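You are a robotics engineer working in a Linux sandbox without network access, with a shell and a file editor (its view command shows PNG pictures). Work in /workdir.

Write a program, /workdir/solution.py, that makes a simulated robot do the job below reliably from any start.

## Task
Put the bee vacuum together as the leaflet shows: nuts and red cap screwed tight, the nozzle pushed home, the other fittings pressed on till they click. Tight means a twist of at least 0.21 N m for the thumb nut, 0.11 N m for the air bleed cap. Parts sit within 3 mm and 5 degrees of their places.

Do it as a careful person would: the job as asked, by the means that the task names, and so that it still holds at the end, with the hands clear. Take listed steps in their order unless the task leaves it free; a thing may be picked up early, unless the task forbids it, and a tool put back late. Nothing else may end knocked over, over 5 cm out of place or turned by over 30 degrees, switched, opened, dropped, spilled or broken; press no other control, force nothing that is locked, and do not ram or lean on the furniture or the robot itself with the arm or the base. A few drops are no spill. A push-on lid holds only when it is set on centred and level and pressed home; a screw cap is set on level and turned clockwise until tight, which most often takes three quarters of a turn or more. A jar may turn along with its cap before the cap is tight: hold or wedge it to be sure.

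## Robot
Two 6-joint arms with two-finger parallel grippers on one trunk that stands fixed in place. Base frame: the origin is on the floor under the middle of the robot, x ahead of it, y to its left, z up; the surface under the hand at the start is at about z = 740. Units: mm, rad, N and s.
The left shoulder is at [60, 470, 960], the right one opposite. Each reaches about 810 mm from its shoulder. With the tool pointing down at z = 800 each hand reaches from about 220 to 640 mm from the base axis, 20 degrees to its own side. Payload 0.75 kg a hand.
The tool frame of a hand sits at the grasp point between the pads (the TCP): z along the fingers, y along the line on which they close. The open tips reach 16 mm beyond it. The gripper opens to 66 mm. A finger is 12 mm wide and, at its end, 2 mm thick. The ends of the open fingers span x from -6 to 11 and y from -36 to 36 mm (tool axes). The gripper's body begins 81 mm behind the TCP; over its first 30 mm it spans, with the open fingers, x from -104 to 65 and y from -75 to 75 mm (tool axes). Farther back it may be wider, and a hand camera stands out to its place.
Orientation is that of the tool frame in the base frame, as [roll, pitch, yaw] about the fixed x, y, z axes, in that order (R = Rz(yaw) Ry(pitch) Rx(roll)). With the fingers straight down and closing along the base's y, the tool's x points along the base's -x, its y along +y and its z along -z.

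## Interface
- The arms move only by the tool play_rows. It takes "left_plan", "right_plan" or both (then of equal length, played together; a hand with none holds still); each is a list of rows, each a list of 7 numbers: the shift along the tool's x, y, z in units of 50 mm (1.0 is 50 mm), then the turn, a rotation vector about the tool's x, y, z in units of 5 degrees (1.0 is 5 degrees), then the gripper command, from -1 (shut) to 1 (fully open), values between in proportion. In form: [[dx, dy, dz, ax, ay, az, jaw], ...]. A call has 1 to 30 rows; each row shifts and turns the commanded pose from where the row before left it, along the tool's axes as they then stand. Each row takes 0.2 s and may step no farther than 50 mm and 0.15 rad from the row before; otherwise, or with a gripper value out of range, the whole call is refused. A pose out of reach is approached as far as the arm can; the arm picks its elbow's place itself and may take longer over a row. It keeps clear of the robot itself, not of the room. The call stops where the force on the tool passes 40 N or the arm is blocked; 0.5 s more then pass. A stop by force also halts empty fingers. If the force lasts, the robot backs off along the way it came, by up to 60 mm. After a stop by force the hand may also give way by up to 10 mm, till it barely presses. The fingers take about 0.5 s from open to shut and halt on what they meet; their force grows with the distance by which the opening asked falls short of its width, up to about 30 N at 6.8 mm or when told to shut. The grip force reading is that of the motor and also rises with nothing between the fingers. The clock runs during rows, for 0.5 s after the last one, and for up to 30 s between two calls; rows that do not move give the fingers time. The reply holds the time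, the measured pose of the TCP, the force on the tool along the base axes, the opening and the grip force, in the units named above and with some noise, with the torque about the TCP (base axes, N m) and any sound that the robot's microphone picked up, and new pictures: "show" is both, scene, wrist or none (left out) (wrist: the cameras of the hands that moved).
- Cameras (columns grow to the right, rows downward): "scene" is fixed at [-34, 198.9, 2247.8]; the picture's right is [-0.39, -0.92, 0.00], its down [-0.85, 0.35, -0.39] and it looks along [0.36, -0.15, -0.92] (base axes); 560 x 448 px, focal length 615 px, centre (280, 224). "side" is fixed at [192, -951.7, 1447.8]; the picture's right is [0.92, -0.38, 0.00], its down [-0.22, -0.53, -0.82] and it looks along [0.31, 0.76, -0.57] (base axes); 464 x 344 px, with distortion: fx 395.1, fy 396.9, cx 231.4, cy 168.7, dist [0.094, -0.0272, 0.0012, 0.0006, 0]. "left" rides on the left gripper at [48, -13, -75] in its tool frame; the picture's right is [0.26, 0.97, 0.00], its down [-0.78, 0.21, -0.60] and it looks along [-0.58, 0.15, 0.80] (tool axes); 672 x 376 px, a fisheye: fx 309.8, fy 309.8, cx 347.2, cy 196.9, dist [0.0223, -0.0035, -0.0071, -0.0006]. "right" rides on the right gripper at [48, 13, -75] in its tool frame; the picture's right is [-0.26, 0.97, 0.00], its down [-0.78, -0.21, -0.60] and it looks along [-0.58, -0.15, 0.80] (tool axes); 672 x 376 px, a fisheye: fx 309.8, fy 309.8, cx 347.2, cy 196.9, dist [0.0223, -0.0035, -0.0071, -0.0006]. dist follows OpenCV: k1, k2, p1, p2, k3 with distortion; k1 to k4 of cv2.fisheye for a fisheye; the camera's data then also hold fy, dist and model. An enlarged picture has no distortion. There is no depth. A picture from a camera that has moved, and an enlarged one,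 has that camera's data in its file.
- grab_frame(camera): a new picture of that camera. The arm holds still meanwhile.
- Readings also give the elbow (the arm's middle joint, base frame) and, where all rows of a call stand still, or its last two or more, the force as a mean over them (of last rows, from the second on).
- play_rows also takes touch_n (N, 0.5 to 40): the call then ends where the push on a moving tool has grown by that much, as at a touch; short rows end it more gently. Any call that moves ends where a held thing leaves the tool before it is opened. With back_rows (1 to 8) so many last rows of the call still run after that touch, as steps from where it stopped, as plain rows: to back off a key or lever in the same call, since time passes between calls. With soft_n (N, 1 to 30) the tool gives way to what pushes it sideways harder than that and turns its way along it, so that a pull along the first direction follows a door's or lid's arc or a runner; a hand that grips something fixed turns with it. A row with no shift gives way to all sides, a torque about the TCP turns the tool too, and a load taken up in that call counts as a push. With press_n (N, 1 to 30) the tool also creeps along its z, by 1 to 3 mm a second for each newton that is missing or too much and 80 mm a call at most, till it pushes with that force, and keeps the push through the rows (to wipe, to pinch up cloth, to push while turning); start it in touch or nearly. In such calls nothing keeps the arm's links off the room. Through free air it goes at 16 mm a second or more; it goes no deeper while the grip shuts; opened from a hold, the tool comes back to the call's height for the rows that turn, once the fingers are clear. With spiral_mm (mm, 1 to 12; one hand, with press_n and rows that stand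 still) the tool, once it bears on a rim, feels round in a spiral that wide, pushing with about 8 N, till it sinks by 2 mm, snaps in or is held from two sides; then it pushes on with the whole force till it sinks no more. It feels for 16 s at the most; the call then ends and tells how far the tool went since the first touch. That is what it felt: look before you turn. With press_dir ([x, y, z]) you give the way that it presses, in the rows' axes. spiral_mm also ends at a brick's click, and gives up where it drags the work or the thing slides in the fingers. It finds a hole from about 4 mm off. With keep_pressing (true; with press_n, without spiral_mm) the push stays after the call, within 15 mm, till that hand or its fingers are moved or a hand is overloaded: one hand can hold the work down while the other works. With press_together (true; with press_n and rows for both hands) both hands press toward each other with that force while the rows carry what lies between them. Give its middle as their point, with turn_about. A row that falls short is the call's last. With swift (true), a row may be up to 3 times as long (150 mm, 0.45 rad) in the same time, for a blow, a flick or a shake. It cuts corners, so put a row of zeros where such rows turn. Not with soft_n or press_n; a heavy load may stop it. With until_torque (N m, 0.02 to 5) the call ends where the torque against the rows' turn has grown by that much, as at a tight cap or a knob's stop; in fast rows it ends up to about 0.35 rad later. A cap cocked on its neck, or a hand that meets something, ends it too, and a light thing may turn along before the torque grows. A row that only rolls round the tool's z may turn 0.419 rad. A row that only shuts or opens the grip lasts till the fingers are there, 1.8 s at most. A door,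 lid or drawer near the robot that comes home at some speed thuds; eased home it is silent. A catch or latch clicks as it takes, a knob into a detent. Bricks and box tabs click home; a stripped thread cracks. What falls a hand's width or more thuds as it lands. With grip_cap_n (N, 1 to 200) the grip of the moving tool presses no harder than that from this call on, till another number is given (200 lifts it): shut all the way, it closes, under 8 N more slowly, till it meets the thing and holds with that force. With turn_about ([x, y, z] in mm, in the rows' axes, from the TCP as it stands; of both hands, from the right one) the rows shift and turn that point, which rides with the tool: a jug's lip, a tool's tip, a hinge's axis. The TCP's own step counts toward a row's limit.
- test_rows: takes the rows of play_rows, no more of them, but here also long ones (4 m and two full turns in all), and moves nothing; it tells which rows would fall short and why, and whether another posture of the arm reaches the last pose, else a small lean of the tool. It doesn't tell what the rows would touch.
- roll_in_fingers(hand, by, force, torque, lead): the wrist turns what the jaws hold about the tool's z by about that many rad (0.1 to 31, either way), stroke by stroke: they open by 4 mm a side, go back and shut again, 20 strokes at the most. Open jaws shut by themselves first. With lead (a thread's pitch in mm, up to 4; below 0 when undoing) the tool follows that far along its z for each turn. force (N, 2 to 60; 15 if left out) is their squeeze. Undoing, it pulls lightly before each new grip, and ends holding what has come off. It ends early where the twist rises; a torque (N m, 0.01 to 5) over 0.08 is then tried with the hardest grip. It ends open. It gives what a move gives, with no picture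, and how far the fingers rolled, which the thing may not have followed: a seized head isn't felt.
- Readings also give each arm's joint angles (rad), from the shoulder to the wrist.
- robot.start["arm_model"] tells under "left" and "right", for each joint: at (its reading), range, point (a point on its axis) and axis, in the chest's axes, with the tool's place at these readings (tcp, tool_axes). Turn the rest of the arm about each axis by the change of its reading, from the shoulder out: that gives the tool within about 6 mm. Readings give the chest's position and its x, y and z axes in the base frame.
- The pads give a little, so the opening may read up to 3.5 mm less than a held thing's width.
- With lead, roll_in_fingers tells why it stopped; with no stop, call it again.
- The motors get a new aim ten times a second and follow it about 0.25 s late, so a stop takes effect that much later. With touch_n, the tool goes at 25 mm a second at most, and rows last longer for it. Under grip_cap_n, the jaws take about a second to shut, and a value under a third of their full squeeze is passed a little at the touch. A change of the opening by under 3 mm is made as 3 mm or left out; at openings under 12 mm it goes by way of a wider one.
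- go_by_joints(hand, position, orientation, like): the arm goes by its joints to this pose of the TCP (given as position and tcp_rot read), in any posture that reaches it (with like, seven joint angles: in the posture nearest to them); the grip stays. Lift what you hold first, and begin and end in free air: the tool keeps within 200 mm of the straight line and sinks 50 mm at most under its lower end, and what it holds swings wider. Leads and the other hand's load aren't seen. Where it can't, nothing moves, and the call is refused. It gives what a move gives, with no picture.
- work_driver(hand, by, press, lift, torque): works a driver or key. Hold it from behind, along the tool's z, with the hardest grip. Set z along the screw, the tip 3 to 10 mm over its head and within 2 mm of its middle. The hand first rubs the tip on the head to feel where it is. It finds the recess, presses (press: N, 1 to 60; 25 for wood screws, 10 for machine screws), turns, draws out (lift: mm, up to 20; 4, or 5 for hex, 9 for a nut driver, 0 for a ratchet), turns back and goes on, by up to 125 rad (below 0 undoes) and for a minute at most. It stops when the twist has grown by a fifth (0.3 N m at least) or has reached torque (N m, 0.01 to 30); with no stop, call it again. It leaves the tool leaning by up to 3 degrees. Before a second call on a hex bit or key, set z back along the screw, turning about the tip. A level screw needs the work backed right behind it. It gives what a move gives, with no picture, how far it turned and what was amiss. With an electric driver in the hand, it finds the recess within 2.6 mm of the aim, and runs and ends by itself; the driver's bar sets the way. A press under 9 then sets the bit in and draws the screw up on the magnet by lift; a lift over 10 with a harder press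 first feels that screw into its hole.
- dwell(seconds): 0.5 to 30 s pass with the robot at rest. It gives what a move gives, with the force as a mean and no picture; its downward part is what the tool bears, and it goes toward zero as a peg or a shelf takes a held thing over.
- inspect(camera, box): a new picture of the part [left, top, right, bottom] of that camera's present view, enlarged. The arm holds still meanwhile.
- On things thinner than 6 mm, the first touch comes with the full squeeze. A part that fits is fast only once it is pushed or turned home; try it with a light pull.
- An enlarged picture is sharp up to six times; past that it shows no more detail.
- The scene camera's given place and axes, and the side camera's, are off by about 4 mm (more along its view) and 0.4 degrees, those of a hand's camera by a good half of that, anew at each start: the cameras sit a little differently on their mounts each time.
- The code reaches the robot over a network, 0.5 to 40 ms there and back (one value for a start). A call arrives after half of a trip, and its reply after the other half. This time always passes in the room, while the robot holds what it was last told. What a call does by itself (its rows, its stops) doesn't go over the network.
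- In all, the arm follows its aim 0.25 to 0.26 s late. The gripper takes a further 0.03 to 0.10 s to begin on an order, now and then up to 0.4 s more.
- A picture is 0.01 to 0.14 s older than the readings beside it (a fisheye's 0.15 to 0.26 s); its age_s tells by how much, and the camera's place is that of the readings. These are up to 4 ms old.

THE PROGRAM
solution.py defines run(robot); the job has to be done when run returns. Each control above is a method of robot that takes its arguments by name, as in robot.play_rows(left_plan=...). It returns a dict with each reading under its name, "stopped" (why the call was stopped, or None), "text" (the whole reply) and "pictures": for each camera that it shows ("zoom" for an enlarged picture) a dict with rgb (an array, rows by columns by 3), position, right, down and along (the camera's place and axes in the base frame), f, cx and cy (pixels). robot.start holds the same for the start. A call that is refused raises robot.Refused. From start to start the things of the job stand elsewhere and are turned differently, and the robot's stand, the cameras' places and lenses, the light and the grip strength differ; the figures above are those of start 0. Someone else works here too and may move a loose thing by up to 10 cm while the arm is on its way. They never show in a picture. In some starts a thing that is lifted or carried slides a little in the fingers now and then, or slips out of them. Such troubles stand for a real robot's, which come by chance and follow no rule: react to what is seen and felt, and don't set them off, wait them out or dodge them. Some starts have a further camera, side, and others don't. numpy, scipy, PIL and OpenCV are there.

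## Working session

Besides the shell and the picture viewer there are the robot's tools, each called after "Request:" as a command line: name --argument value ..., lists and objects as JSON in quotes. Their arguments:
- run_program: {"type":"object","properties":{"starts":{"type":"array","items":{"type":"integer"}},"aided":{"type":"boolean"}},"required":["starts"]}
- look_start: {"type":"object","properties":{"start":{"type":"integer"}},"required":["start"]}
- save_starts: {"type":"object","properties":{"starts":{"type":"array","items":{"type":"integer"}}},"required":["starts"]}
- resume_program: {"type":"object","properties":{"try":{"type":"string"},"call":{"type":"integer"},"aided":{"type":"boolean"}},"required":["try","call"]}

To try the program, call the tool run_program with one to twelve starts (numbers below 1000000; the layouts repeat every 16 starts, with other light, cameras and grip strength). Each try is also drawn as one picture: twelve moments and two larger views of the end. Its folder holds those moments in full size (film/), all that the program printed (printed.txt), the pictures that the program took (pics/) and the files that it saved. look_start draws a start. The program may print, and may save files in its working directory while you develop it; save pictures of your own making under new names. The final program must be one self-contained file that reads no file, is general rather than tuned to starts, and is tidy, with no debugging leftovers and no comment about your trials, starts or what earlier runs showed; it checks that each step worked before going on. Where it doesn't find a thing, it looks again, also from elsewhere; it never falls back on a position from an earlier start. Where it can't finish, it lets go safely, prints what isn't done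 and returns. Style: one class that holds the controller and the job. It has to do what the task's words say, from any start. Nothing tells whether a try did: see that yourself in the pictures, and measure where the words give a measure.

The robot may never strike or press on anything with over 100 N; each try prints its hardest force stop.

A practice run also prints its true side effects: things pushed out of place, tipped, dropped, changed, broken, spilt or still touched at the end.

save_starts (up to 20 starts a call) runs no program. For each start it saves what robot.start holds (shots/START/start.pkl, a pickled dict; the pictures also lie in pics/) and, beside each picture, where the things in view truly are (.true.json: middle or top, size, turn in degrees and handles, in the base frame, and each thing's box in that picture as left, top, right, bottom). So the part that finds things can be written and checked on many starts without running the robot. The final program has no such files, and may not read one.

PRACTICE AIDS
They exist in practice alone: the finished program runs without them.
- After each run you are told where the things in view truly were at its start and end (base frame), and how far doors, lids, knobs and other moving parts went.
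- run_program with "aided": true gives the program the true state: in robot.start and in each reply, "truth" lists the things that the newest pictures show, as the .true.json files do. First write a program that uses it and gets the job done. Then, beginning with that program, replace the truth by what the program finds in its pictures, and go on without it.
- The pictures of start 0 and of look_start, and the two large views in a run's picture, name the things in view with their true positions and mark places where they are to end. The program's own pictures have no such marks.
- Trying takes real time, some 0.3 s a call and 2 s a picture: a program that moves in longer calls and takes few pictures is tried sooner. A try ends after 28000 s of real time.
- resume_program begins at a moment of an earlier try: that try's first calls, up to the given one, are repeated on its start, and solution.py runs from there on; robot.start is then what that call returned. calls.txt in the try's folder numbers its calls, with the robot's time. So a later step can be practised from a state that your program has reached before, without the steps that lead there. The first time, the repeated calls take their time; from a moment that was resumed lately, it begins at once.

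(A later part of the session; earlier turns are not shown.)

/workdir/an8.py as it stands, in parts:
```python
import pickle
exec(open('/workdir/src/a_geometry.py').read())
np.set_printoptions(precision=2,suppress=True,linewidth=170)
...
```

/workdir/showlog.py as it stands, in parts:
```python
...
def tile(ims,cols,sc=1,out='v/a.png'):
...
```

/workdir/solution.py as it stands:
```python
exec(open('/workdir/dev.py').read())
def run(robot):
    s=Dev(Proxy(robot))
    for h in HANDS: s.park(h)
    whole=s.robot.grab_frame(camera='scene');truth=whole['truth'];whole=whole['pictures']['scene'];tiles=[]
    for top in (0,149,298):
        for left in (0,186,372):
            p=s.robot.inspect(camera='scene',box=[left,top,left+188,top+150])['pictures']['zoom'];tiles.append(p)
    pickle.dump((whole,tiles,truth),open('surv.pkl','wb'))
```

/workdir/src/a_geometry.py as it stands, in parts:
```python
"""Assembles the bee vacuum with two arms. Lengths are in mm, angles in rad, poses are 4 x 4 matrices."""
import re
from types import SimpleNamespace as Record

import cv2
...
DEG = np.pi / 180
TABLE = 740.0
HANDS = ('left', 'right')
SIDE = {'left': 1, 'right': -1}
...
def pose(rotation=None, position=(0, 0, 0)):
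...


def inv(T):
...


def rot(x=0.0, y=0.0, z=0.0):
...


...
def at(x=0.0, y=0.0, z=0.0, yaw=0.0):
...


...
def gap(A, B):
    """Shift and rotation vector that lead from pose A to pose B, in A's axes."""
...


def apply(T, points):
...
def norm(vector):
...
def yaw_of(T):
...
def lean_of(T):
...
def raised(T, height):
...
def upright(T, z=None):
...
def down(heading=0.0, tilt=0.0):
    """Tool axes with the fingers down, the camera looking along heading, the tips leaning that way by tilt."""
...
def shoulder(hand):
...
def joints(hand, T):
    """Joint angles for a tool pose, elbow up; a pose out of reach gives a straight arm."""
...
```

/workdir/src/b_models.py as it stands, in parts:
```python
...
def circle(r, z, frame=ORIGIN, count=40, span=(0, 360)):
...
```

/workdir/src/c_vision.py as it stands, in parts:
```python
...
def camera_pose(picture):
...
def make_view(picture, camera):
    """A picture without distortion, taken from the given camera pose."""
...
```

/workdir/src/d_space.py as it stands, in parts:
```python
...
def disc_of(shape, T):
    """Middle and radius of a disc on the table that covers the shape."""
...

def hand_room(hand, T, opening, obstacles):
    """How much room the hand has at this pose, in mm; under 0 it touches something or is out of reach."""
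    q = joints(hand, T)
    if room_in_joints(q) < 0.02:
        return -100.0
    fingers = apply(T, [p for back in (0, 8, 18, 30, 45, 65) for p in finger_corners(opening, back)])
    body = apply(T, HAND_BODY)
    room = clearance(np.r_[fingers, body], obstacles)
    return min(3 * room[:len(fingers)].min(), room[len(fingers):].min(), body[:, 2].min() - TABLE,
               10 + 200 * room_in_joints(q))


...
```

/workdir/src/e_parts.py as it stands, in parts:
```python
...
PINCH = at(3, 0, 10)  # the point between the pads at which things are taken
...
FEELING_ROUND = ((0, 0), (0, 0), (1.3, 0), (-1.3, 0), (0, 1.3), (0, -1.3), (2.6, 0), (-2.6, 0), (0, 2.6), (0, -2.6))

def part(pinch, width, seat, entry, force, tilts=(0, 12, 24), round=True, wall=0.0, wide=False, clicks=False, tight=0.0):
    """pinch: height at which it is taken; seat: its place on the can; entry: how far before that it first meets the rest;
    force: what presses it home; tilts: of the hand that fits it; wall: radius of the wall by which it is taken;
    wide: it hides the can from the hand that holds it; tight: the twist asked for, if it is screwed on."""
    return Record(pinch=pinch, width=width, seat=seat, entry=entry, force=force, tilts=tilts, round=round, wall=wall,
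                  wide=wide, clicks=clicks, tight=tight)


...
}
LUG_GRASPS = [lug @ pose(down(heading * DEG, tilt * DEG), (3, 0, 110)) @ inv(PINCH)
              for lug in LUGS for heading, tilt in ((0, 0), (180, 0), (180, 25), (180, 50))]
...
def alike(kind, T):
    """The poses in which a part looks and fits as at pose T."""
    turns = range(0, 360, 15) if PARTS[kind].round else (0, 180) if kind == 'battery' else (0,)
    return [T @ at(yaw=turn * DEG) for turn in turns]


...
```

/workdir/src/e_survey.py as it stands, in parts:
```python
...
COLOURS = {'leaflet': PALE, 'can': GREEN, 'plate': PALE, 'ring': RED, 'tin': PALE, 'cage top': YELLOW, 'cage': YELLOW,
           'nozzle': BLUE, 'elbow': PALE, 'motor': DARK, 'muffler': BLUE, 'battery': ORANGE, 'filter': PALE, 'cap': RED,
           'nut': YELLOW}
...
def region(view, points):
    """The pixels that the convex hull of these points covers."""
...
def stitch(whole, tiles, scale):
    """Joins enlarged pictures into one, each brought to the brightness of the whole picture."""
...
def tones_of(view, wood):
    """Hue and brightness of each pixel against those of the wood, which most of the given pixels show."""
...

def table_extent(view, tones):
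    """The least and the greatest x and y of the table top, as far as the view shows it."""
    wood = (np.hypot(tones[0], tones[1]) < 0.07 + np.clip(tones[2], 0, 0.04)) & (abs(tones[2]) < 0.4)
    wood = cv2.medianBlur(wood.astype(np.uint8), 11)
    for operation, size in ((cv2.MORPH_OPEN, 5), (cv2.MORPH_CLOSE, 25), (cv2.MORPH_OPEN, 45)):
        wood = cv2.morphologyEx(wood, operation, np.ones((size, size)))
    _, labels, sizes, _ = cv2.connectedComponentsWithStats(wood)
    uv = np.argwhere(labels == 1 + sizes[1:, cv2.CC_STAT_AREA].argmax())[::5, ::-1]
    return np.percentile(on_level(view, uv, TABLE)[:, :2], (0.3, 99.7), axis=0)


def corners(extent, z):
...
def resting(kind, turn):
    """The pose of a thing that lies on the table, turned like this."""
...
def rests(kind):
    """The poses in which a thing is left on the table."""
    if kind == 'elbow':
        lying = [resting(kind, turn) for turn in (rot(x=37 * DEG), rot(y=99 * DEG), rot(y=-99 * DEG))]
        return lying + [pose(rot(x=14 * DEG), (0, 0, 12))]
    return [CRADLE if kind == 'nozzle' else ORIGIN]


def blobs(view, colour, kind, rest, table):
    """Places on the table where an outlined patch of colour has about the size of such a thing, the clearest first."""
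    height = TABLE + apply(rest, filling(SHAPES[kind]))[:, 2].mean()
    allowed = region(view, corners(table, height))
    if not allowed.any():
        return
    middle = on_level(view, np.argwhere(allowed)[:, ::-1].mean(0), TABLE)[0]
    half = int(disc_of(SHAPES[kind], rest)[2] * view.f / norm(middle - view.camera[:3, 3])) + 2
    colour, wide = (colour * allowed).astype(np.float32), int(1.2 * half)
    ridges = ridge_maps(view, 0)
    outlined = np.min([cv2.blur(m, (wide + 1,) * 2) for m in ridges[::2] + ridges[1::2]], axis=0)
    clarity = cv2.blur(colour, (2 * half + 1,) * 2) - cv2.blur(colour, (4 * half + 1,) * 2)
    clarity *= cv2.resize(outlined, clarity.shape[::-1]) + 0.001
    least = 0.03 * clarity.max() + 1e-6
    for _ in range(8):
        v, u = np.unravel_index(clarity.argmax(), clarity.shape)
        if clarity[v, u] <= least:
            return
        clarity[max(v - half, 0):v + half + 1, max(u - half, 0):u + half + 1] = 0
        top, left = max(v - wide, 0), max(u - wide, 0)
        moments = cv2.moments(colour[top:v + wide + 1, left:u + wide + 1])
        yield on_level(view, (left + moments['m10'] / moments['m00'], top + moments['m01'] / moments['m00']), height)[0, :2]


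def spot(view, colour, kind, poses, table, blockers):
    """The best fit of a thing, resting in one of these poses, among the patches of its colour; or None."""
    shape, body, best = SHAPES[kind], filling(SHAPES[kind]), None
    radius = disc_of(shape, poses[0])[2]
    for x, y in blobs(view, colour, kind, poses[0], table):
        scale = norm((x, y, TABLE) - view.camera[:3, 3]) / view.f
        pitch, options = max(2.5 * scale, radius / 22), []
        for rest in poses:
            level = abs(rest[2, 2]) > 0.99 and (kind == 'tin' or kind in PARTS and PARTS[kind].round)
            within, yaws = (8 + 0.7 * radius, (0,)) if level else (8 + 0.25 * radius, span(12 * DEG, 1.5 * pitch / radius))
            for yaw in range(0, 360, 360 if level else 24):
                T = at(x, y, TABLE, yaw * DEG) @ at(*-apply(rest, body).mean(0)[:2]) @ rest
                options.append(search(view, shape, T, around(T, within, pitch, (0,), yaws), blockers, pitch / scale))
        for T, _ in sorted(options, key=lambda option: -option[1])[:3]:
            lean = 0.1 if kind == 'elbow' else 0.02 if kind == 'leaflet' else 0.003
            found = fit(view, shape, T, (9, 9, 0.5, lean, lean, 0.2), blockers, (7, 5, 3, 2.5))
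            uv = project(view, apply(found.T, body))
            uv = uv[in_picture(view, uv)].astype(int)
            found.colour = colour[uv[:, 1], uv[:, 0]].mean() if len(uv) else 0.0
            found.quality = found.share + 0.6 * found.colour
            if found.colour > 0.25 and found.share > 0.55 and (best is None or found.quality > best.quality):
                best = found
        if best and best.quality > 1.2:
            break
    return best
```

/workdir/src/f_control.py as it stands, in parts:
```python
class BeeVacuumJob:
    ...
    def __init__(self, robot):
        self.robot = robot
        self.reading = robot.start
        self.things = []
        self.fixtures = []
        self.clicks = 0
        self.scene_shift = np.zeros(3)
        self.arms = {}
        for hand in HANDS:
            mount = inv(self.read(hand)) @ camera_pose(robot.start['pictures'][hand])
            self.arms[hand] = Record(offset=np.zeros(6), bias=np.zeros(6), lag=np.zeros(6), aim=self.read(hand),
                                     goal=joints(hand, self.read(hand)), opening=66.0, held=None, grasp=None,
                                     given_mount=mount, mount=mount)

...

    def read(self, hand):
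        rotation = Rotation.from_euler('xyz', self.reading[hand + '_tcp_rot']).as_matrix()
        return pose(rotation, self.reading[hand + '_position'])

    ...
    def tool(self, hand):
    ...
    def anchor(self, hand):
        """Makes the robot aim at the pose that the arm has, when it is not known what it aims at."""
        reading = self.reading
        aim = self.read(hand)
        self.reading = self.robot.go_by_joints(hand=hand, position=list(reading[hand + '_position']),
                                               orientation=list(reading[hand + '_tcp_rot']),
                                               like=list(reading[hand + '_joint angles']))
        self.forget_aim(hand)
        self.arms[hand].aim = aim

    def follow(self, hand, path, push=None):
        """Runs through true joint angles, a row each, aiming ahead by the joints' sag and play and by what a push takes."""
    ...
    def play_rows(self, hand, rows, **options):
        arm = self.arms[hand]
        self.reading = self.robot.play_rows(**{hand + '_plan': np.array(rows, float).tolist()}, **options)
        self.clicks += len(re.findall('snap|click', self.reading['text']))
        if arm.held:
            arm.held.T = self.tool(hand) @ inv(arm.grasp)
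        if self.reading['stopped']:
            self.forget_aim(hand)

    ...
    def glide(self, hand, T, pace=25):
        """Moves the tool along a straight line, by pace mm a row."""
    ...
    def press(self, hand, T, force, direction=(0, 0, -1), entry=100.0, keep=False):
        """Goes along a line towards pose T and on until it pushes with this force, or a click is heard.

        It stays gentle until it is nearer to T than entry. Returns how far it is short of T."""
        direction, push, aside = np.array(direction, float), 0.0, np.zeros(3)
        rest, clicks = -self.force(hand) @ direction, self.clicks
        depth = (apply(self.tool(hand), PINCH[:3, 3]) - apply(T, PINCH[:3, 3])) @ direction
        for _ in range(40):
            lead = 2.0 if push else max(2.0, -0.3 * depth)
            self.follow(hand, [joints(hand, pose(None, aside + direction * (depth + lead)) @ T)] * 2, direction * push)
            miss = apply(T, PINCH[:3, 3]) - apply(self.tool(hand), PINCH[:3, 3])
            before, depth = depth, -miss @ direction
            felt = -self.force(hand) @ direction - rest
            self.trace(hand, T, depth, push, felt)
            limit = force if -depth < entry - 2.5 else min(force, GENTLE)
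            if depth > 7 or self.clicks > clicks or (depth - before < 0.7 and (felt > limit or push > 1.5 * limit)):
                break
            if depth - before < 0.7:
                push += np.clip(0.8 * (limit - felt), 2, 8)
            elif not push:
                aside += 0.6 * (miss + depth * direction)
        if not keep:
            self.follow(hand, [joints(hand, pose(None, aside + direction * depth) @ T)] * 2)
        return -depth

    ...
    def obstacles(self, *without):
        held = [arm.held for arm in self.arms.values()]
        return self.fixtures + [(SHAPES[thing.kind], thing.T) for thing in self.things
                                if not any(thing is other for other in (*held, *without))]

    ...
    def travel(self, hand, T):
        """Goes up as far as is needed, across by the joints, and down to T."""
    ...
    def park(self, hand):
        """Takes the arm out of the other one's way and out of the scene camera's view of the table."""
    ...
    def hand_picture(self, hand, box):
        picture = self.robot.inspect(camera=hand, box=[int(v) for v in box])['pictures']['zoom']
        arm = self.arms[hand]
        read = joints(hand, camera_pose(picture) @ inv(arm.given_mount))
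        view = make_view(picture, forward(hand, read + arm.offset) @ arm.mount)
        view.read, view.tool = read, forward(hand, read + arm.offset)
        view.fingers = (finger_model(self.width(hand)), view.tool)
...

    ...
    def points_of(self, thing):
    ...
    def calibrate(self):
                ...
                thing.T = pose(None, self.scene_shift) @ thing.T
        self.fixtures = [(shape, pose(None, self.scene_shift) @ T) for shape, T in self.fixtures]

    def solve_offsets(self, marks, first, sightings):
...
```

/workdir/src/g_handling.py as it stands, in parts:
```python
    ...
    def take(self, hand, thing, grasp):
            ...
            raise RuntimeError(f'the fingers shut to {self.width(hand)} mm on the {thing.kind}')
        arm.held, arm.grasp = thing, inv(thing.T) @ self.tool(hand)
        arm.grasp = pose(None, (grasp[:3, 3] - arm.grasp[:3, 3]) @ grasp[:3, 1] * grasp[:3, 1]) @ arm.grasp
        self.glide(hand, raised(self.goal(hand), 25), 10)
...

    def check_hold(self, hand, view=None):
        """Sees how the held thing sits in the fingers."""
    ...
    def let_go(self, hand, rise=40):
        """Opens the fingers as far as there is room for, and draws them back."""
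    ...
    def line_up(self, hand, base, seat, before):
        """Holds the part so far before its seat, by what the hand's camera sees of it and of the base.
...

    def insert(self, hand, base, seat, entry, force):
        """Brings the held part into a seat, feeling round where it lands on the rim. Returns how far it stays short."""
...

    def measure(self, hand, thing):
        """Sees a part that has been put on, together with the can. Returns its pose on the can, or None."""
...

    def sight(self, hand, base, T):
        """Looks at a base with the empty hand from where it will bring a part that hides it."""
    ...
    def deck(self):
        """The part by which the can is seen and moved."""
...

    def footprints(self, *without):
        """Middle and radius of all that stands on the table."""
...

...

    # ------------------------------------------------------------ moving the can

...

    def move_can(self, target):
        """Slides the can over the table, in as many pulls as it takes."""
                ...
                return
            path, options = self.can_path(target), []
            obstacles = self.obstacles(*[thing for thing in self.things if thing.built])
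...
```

```bash
cd /workdir && cp -r src src_bak1 && python3 - <<'E'
def edit(p,*pairs):
    s=open(p).read()
    for a,b in pairs:
        assert s.count(a)==1,(p,a,s.count(a));s=s.replace(a,b)
    open(p,'w').write(s)
def cut(p,a,b,new):
    s=open(p).read();i=s.index(a);j=s.index(b,i) if b else len(s);open(p,'w').write(s[:i]+new+s[j:])
open('ed.py','w').write('''def edit(p,*pairs):
    s=open(p).read()
    for a,b in pairs:
        assert s.count(a)==1,(p,a,s.count(a));s=s.replace(a,b)
    open(p,'w').write(s)
def cut(p,a,b,new):
    s=open(p).read();i=s.index(a);j=s.index(b,i) if b else len(s);open(p,'w').write(s[:i]+new+s[j:])
''')
cut('src/e_parts.py','def part(','LUG_GRASPS','''def part(pinch, width, seat, entry, force, tilts=(0, 12, 24), round=True, wall=0.0, wide=False, lift=0.0, hover=0.0,
         thumb=None, tight=0.0):
    """pinch, width: the height at which it is taken, and its width there; wall: its radius, if it is taken by the wall;
    seat: its place on the can; entry: how far before that it first meets the rest; lift: from how far it has to come;
    hover: how far above the seat the fingers run out of room; force: what presses it home; tilts: of the hand that fits it;
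    wide: it hides the can from the hand that holds it; tight: the twist asked for, if it is screwed on;
    thumb: where, and how far open, the fingertips can press it till it clicks, if it does."""
    return Record(pinch=pinch, width=width, seat=seat, entry=entry, force=force, tilts=tilts, round=round, wall=wall,
                  wide=wide, lift=lift or entry + 22, hover=hover, thumb=thumb, tight=tight)


SITE = at(372, 126, TABLE, -60 * DEG)  # where the left hand reaches all threads from above, and the right one the inlet
PLATE_TOP = at(z=129)
NOZZLE_SEAT = ELBOW_TUBE @ at(z=50, yaw=np.pi / 2)
STEEP = (0, 12, 24, 34)
PARTS = {
    'can': part(108, 22, ORIGIN, 0, 0, round=False),
    'board': part(0, 0, ORIGIN, 0, 0, round=False),
    'leaflet': part(0, 0, ORIGIN, 0, 0, round=False),
    'tin': part(0, 0, ORIGIN, 0, 0),
    'cage': part(93, 2, at(z=6), 14, 4, wall=49, wide=True, lift=140),
    'cage top': part(17, 30, at(z=100), 6, 26, thumb=((0, 0, 9), 44)),
    'ring': part(9, 8, at(z=115), 6, 3, wall=79.5, wide=True, hover=7),
    'plate': part(16, 28, at(z=123), 14, 8, STEEP, round=False, wide=True),
    'nut': part(11, 27.4, PLATE_TOP, 9, 3, (0,), tight=0.21),
    'cap': part(11, 28.6, PLATE_TOP @ BLEED_NECK, 12, 3, (0,), tight=0.11),
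    'filter': part(16.5, 39, PLATE_TOP @ MOTOR_SEAT, 9, 12),
    'motor': part(50, 54, PLATE_TOP @ MOTOR_SEAT, 20, 30, STEEP, thumb=((0, 0, 75), 14)),
    'battery': part(38, 30, PLATE_TOP @ BATTERY_BAY, 13, 28, STEEP, round=False, thumb=((0, 0, 49), 14)),
    'muffler': part(14, 45, PLATE_TOP @ MOTOR_SEAT @ at(z=65), 12, 28, STEEP, thumb=((0, 0, 26), 14)),
    'elbow': part(33, 28, PLATE_TOP, 20, 28, (32, 40, 48, 56), round=False, thumb=((0, -5, 62), 14)),
    'nozzle': part(33, 34, PLATE_TOP @ NOZZLE_SEAT, 25, 2, (0, 10, 20, 30)),
}
FIXTURES = ('board', 'leaflet', 'tin')
''')
edit('src/e_parts.py',("turns = range(0, 360, 15) if PARTS[kind].round else","turns = range(0, 360, 15) if PARTS[kind].round and kind != 'nozzle' else"))
cut('src/e_survey.py',"    if kind == 'elbow':\n        lying","def blobs","""    if kind == 'elbow':
        turns = rot(x=37 * DEG), rot(x=18 * DEG), rot(y=99 * DEG), rot(y=-99 * DEG)
        return [resting(kind, turn) for turn in turns] + [at(z=PEG[2, 3] + 1) @ LEAN_ON_PEG]
    return [CRADLE if kind == 'nozzle' else ORIGIN]


""")
edit('src/e_survey.py',("(kind == 'tin' or kind in PARTS and PARTS[kind].round)","PARTS[kind].round"),
("def table_extent",'''def unlike_wood(tones):
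    return np.clip(12 * (np.hypot(tones[0], tones[1]) - 0.05), 0, 1)


def table_extent'''),
("def spot(view, colour, kind, poses, table, blockers):","def spot(view, colour, kind, poses, table, blockers, least):"),("found.share > 0.55","found.share > least"))
edit('src/d_space.py',("def hand_room(",'''def hull_of(points):
    return cv2.convexHull(np.float32(points)[:, :2].copy())


def outside(hull, points):
    """How far outside a polygon on the table each of the points lies."""
    return np.array([-cv2.pointPolygonTest(hull, (float(p[0]), float(p[1])), True) for p in points])


def hand_room('''))
edit('src/f_control.py',
("        self.fixtures = []\n        self.clicks = 0\n","        self.table = None\n        self.clicks = 0\n        self.popped = False\n"),
("held=None, grasp=None,\n","held=None, grasp=None,\n                                     source=None,"),
("source=None,                                     given_mount","source=None, given_mount"),
("    def read(self, hand):",'''    def call(self, control, **arguments):
        """Calls one of the robot's controls and notes what was heard meanwhile."""
        reply = getattr(self.robot, control)(**arguments)
        for sound in re.findall(r'\\b(snap|click|pop)\\b', reply['text']):
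            self.clicks, self.popped = self.clicks + (sound != 'pop'), sound == 'pop'
        return reply

    def read(self, hand):'''),
("""self.robot.go_by_joints(hand=hand, position=list(reading[hand + '_position']),
                                               orientation=list(reading[hand + '_tcp_rot']),
                                               like=list(reading[hand + '_joint angles']))""","""self.call('go_by_joints', hand=hand, position=list(reading[hand + '_position']),
                                 orientation=list(reading[hand + '_tcp_rot']), like=list(reading[hand + '_joint angles']))"""),
("self.robot.play_rows(**{hand","self.call('play_rows', **{hand"),
("        self.clicks += len(re.findall('snap|click', self.reading['text']))\n",""),
("""return self.fixtures + [(SHAPES[thing.kind], thing.T) for thing in self.things
                                if not any(thing is other for other in (*held, *without))]""","""return [(SHAPES[thing.kind], thing.T) for thing in self.things
                if not any(thing is other for other in (*held, *without))]"""),
("self.robot.inspect(camera=hand,","self.call('inspect', camera=hand,"),
("        self.fixtures = [(shape, pose(None, self.scene_shift) @ T) for shape, T in self.fixtures]\n","        self.table += self.scene_shift[:2]\n"),
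("""            self.follow(hand, [joints(hand, pose(None, aside + direction * (depth + lead)) @ T)] * 2, direction * push)
""","""            try:
                self.follow(hand, [joints(hand, pose(None, aside + direction * (depth + lead)) @ T)] * 2, direction * push)
            except RuntimeError:
                if 'force' not in self.reading['stopped']:
                    raise
                return (apply(T, PINCH[:3, 3]) - apply(self.tool(hand), PINCH[:3, 3])) @ direction
"""),
)
g='src/g_handling.py'
edit(g,("        arm.held, arm.grasp = thing, inv(thing.T) @ self.tool(hand)\n","        arm.held, arm.grasp, arm.source = thing, inv(thing.T) @ self.tool(hand), thing.T\n"))
cut(g,"    def insert(","    def measure(",'''    def carry_to(self, hand, base, seat, lift, hover=0.0):
        """Brings the held part to lift before a seat, provided that the hand has room there as it holds the part."""
        arm, place = self.arms[hand], base.T @ inv(base.seat) @ seat
        self.travel(hand, place @ at(z=lift) @ arm.grasp)
        self.check_hold(hand)
        if hand_room(hand, place @ at(z=hover) @ arm.grasp, self.width(hand), self.obstacles()) < -2:
            raise RuntimeError(f'the {arm.held.kind} has slid too far in the fingers')

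    def insert(self, hand, base, seat, entry, force):
        """Brings the held part into a seat, feeling round where it lands on the rim. Returns how far it stays short."""
        arm = self.arms[hand]
        for aside in FEELING_ROUND:
            place = self.line_up(hand, base, seat @ at(*aside), entry + 3)
            short = self.press(hand, place @ arm.grasp, force, -place[:3, 2], entry)
            if short < entry - 2.5:
                return short
            self.glide(hand, place @ at(z=entry + 8) @ arm.grasp, 8)
        raise RuntimeError(f'the {arm.held.kind} does not enter its seat')

''')
cut(g,"    def footprints(","    # ------------------------------------------------------------ moving the can",'''    def lane(self, width, room):
        """The part of the table over which the can slides to its site, with so much room round that."""
        circles = [circle(radius, 0, T)[1][0] for radius, T in ((width, self.thing('can').T), (room, SITE))]
        return hull_of(np.vstack(circles))

    def set_down(self, hand, end):
        """Stands the held thing at this pose on the table, or the elbow on the peg."""
        arm = self.arms[hand]
        thing = arm.held
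        if thing.kind == 'elbow' and lean_of(end) < 0.2:
            board = self.thing('board')
            seat = PEG @ at(yaw=yaw_of(inv(board.T) @ end))
            self.carry_to(hand, board, seat, 38)
            self.insert(hand, board, seat, 16, 3)
            end = end @ LEAN_ON_PEG if not lean_of(end) else end
        else:
            self.travel(hand, raised(end @ arm.grasp, 20))
            with suppress(RuntimeError):
                self.check_hold(hand)
            self.press(hand, end @ arm.grasp, 2)
        self.let_go(hand, 50)
        thing.T = pose(end[:3, :3], (*thing.T[:2, 3], end[2, 3]))

    def free_spots(self, thing, taker):
        """Poses at which the thing can stand while a hand takes it anew, the likeliest first."""
        if thing.kind == 'elbow':
            return [upright(self.thing('board').T @ PEG @ at(yaw=turn * DEG)) for turn in range(0, 360, 20)]
        if thing.kind == 'nozzle':
            return [self.thing('board').T @ CRADLE]
        radius = disc_of(SHAPES[thing.kind], ORIGIN)[2]
        low, high = self.table + ((radius + 15,), (-radius - 15,))
        spots = np.mgrid[low[0]:min(high[0], 680):20, low[1]:high[1]:20].reshape(2, -1).T
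        taken = [hull_of(self.points_of(other)) for other in self.things if other is not thing and not other.built]
        room = np.min([outside(hull, spots) for hull in taken + [self.lane(110, 145)]], axis=0) - radius
        spots, room = spots[room > 12], room[room > 12]
        away = {hand: np.linalg.norm(spots - shoulder(hand)[:2], axis=1) for hand in HANDS}
        giver = min(HANDS, key=lambda hand: norm(thing.T[:3, 3] - shoulder(hand)))
        cost = (np.maximum(away[taker] - 520, 0) + 0.6 * np.maximum(away[giver] - 560, 0) - np.minimum(room, 70)
                + 0.05 * np.linalg.norm(spots - thing.T[:2, 3], axis=1))
        chosen = []
        for spot in spots[np.argsort(cost)]:
            if len(chosen) < 5 and all(norm(spot - other) > 50 for other in chosen):
                chosen.append(spot)
        turns = (0, 45, 90, 135) if thing.kind == 'battery' else (0,)
        return [at(x, y, TABLE, yaw_of(thing.T) + turn * DEG) for x, y in chosen for turn in turns]

    def staging(self, thing, place):
        """A plan that brings the thing to a spot from which it can be put in its place."""
        spec, options = PARTS[thing.kind], []
        for taker in HANDS:
            for spot in self.free_spots(thing, taker):
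                thing.T, was = spot @ (LEAN_ON_PEG if thing.kind == 'elbow' else ORIGIN), thing.T
                second = self.plan(thing, place, spec.tilts, [taker], spec.lift)
                thing.T = was
                first = second and self.plan(thing, spot, None, lift=38 if thing.kind == 'elbow' else 20)
                if first:
                    options.append((first.merit + second.merit, first))
        return max(options, key=lambda option: option[0], default=(0, None))[1]

    def shift(self, thing, plan):
        if thing.kind == 'elbow':
            board = self.thing('board')
            self.sight(plan.hand, board, board.T @ pose(down(), (20, 0, 120)))
        thing.T = plan.start
        self.take(plan.hand, thing, plan.grasp)
        self.set_down(plan.hand, plan.end)

    def fetch(self, thing, seat):
        """Takes a thing so that it can be put in its seat, if need be by way of another spot.

        Returns the hand and the seat, turned as suits that hand."""
        spec, can = PARTS[thing.kind], self.thing('can')
        for _ in range(4):
            place = can.T @ seat @ at(z=spec.hover)
            plan = self.plan(thing, place, spec.tilts, HANDS, spec.lift)
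            if plan:
                seat = inv(can.T) @ plan.end @ at(z=-spec.hover)
                if spec.wide:
                    self.sight(plan.hand, self.deck(), raised(plan.end @ plan.grasp, 70))
                thing.T = plan.start
                self.take(plan.hand, thing, plan.grasp)
                return plan.hand, seat
            plan = self.staging(thing, place)
            if plan:
                self.shift(thing, plan)
            elif self.deck() is can and not self.at_site():
                self.bring_can()
            else:
                break
        raise RuntimeError(f'no hand can bring the {thing.kind} to its place')

''')
cut(g,"    def move_can(","            path, options",'''    def at_site(self):
        way = gap(self.thing('can').T, SITE)
        return norm(way[:2]) < 9 and abs(way[5]) < 7 * DEG

    def bring_can(self):
        """Clears the way and slides the can to its site."""
        for thing in self.things:
            if thing.built or thing.kind in FIXTURES or self.at_site():
                continue
            in_lane = outside(self.lane(88, 115), self.points_of(thing)[::3]).min() < 0
            if in_lane or norm(thing.T[:2, 3] - SITE[:2, 3]) < 170:
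                seat = LUGS[0] @ PLATE_TOP if thing.kind == 'nut' else PARTS[thing.kind].seat
                plan = self.staging(thing, SITE @ seat @ at(z=PARTS[thing.kind].hover))
                if plan:
                    self.shift(thing, plan)
                elif in_lane:
                    raise RuntimeError(f'the {thing.kind} is in the way of the can')
        self.move_can(SITE)

    def move_can(self, target):
        """Slides the can over the table, in as many pulls as it takes."""
        can = self.thing('can')
        for _ in range(8):
            if self.at_site():
                return
''')
edit('src/a_geometry.py',("import re\n","import re\nfrom contextlib import suppress\n"))
E
cat > src/i_job.py <<'E'

    # ------------------------------------------------------------ surveying the table

    def scene_view(self):
        """The scene camera's picture, put together from enlarged parts, with both arms out of the way."""
        for hand in HANDS:
            self.park(hand)
        whole = self.call('grab_frame', camera='scene')['pictures']['scene']
        height, width = whole['rgb'].shape[:2]
        tiles = [self.call('inspect', camera='scene', box=[left, top, left + width // 3 + 2, top + height // 3 + 2])
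                 for top in np.linspace(0, height - height // 3 - 2, 3).astype(int).tolist()
                 for left in np.linspace(0, width - width // 3 - 2, 3).astype(int).tolist()]
        picture = stitch(whole, [tile['pictures']['zoom'] for tile in tiles], 3)
        return make_view(picture, pose(None, self.scene_shift) @ camera_pose(picture))

    def hand_views(self):
        """Pictures of the table from high above it, taken by one hand after the other."""
        for hand in HANDS:
            for x, y, heading in ((300, 640, 0), (300, 400, 0), (300, 150, 0), (400, 150, -1.3), (400, 330, 1.3)):
                self.arms[hand].opening = 66
                self.travel(hand, pose(down(heading * SIDE[hand], -0.1), (x, y * SIDE[hand], 1030)))
                yield self.hand_picture(hand, [150, 0, 545, 375])
            self.park(hand)

    def missing(self):
        kinds = [thing.kind for thing in self.things if not thing.lost]
        return [kind for kind in COLOURS if kind not in FIXTURES and kinds.count(kind) < (3 if kind == 'nut' else 1)]

    def find_things(self, view, wanted):
        """Looks for these kinds of things all over the table, the large ones first and then among what they leave."""
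        wood = corners(np.array([(320, -300), (620, 300)]) if self.table is None else self.table, TABLE)
        tones = tones_of(view, region(view, wood))
        if self.table is None:
            self.table = table_extent(view, tones)
        free = np.ones(view.image.shape[:2], bool)
        known = [thing for thing in self.things if thing.kind not in wanted and not thing.lost and not thing.built]
        for thing in known:
            free &= ~covered(view, thing)
        for by_colour in (True, False):
            for kind in wanted:
                same = [thing for thing in self.things if thing.kind == kind]
                moved = [thing for thing in same if thing is self.deck() or not thing.built]
                for _ in range((3 if kind == 'nut' else 1) - len(same) + len(moved)
                               - sum(any(thing is other for other in known) for thing in moved)):
                    pass
E
echo
```

```text
(no output)
```

```bash
cd /workdir && for n in 032 033 035; do cat runs/${n}_start4/solution.py | tail -n +3; done; grep -v '^  \[' runs/033_start4/printed.txt | cut -c1-120 | tail -32
```

```text
    global VERBOSE
    s=Dev.load(Proxy(robot),'/workdir/runs/024_start4/ck_plate.pkl');VERBOSE=0
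    can=s.thing('can')
    nuts=sorted([t for t in s.things if t.kind=='nut'],key=lambda t:-t.T[1,3])
    can.T=upright(s.thing('plate').T@inv(PLATE_SEAT))
    for i,(th,lug) in enumerate(zip(nuts,[LUGS[1],LUGS[0],LUGS[2]])):
        seat=lug@PARTS['nut'].seat
        p=s.fetch(th,can.T@seat,33,(0,));h=p.hand;seat=inv(can.T)@p.end
        s.start_thread(h,seat);s.rel('nut');print('clock',s.reading['clock'])
        for k in range(4):
            st=s.stroke(h,th);print(k,st,s.width(h),s.twist(h),s.reading['clock']);s.grip(h,44)
        s.rel('nut');s.glide(h,raised(s.tool(h),40));s.save('n%d'%i)
    global VERBOSE
    s=Dev.load(Proxy(robot),'/workdir/runs/032_start4/ck_n2.pkl');VERBOSE=0
    can=s.thing('can');h='left'
    nuts=[t for t in s.things if t.kind=='nut']
    for i,th in enumerate(nuts):
        s.arms[h].opening=46
        T=s.wound_back(h,pose(down(),apply(th.T,(0,0,12)))@at(z=-10))
        s.travel(h,raised(T,25));s.look_at(h,th,12)
        s.glide(h,s.wound_back(h,pose(down(),apply(th.T,(0,0,14)))@at(z=-10)),10)
        s.tighten(h,th);s.rel('nut','plate','ring');s.glide(h,raised(s.tool(h),40));print(s.reading['clock'])
    s.save('tight')
    s.glide(h,raised(s.tool(h),-40));s.stroke(h,th)
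    for k in range(16):
        s.roll(h,.15,.05);print('q5 %.2f'%s.angles(h)[5],s.twist(h),s.force(h))
    s.rel('nut');print(s.robot.truth['can'][0]['yaw'])
    global VERBOSE
    s=Dev.load(Proxy(robot),'/workdir/runs/033_start4/ck_tight.pkl');VERBOSE=0
    can=s.thing('can');th=s.thing('cap');seat=PARTS['cap'].seat
    s.robot.grab_frame(camera='scene');s.move_thing(can,upright(true_pose(s.robot.truth['can'][0]),740))
    p=s.fetch(th,can.T@seat,33,(0,));h=p.hand;seat=inv(can.T)@p.end
    print(s.start_thread(h,seat));s.rel('cap');print('clock',s.reading['clock'])
    s.tighten(h,th);s.rel('cap');s.glide(h,raised(s.tool(h),40));s.measure(h,th)
    s.save('cap')
    s.glide(h,raised(s.tool(h),-40));s.stroke(h,th)
    for k in range(10):
        s.roll(h,.1,.05);print('q5 %.2f'%s.angles(h)[5],s.twist(h),s.force(h))
    s.rel('cap');print(s.robot.truth['can'][0]['yaw'])
     q5 2.68 twist 0.2
     q5 2.79 twist 0.01
     q5 2.88 twist 0.09
     q5 -2.66 twist 0.26
     q5 -2.57 twist 0.4
   TRUE on can nut [ -0.1  98.5 129. ] tilt 0 yaw 150
   TRUE on can nut [-92.2 -32.9 129. ] tilt 0 yaw -101
   TRUE on can nut [ 91.7 -33.7 129. ] tilt 0 yaw 135
   TRUE on can plate [  0.4   0.9 122.8] tilt 0 yaw 0
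   TRUE on can ring [  1.3  -0.3 115. ] tilt 0 yaw 76
1066.4
== checkpoint tight: call 683, clock 1066.4
q5 -2.56 0.29 [ 0.79 -1.51  2.12]
q5 -2.43 0.46 [ 2.17 -3.22  2.65]
q5 -2.27 0.41 [ 5.23 -6.52  4.65]
q5 -2.09 0.12 [-2.88  1.81 -0.7 ]
q5 -1.96 0.29 [-1.61 -0.44  0.18]
q5 -1.83 0.49 [-3.56  0.28 -0.17]
q5 -1.69 0.66 [-2.35 -1.47  1.81]
q5 -1.55 0.69 [-1.22 -2.97  3.55]
q5 -1.35 0.14 [-0.67 -2.21  6.79]
q5 -1.19 0.13 [-4.72  0.92  1.48]
q5 -1.08 0.52 [-1.9  -3.28  4.13]
q5 -0.93 0.45 [-5.53 -0.65 -1.34]
q5 -0.73 0.05 [-6.32  2.11  1.34]
q5 -0.59 0.11 [-2.65 -1.09  5.2 ]
q5 -0.46 0.25 [-7.44  1.87  0.37]
q5 -0.28 0.02 [-7.5  4.6  1.8]
   TRUE on can nut [  1.6  97.7 129. ] tilt 1 yaw 150
   TRUE on can nut [-91.7 -32.4 129. ] tilt 1 yaw -101
   TRUE on can nut [ 92.6 -33.7 128. ] tilt 1 yaw 97
-3.0
```

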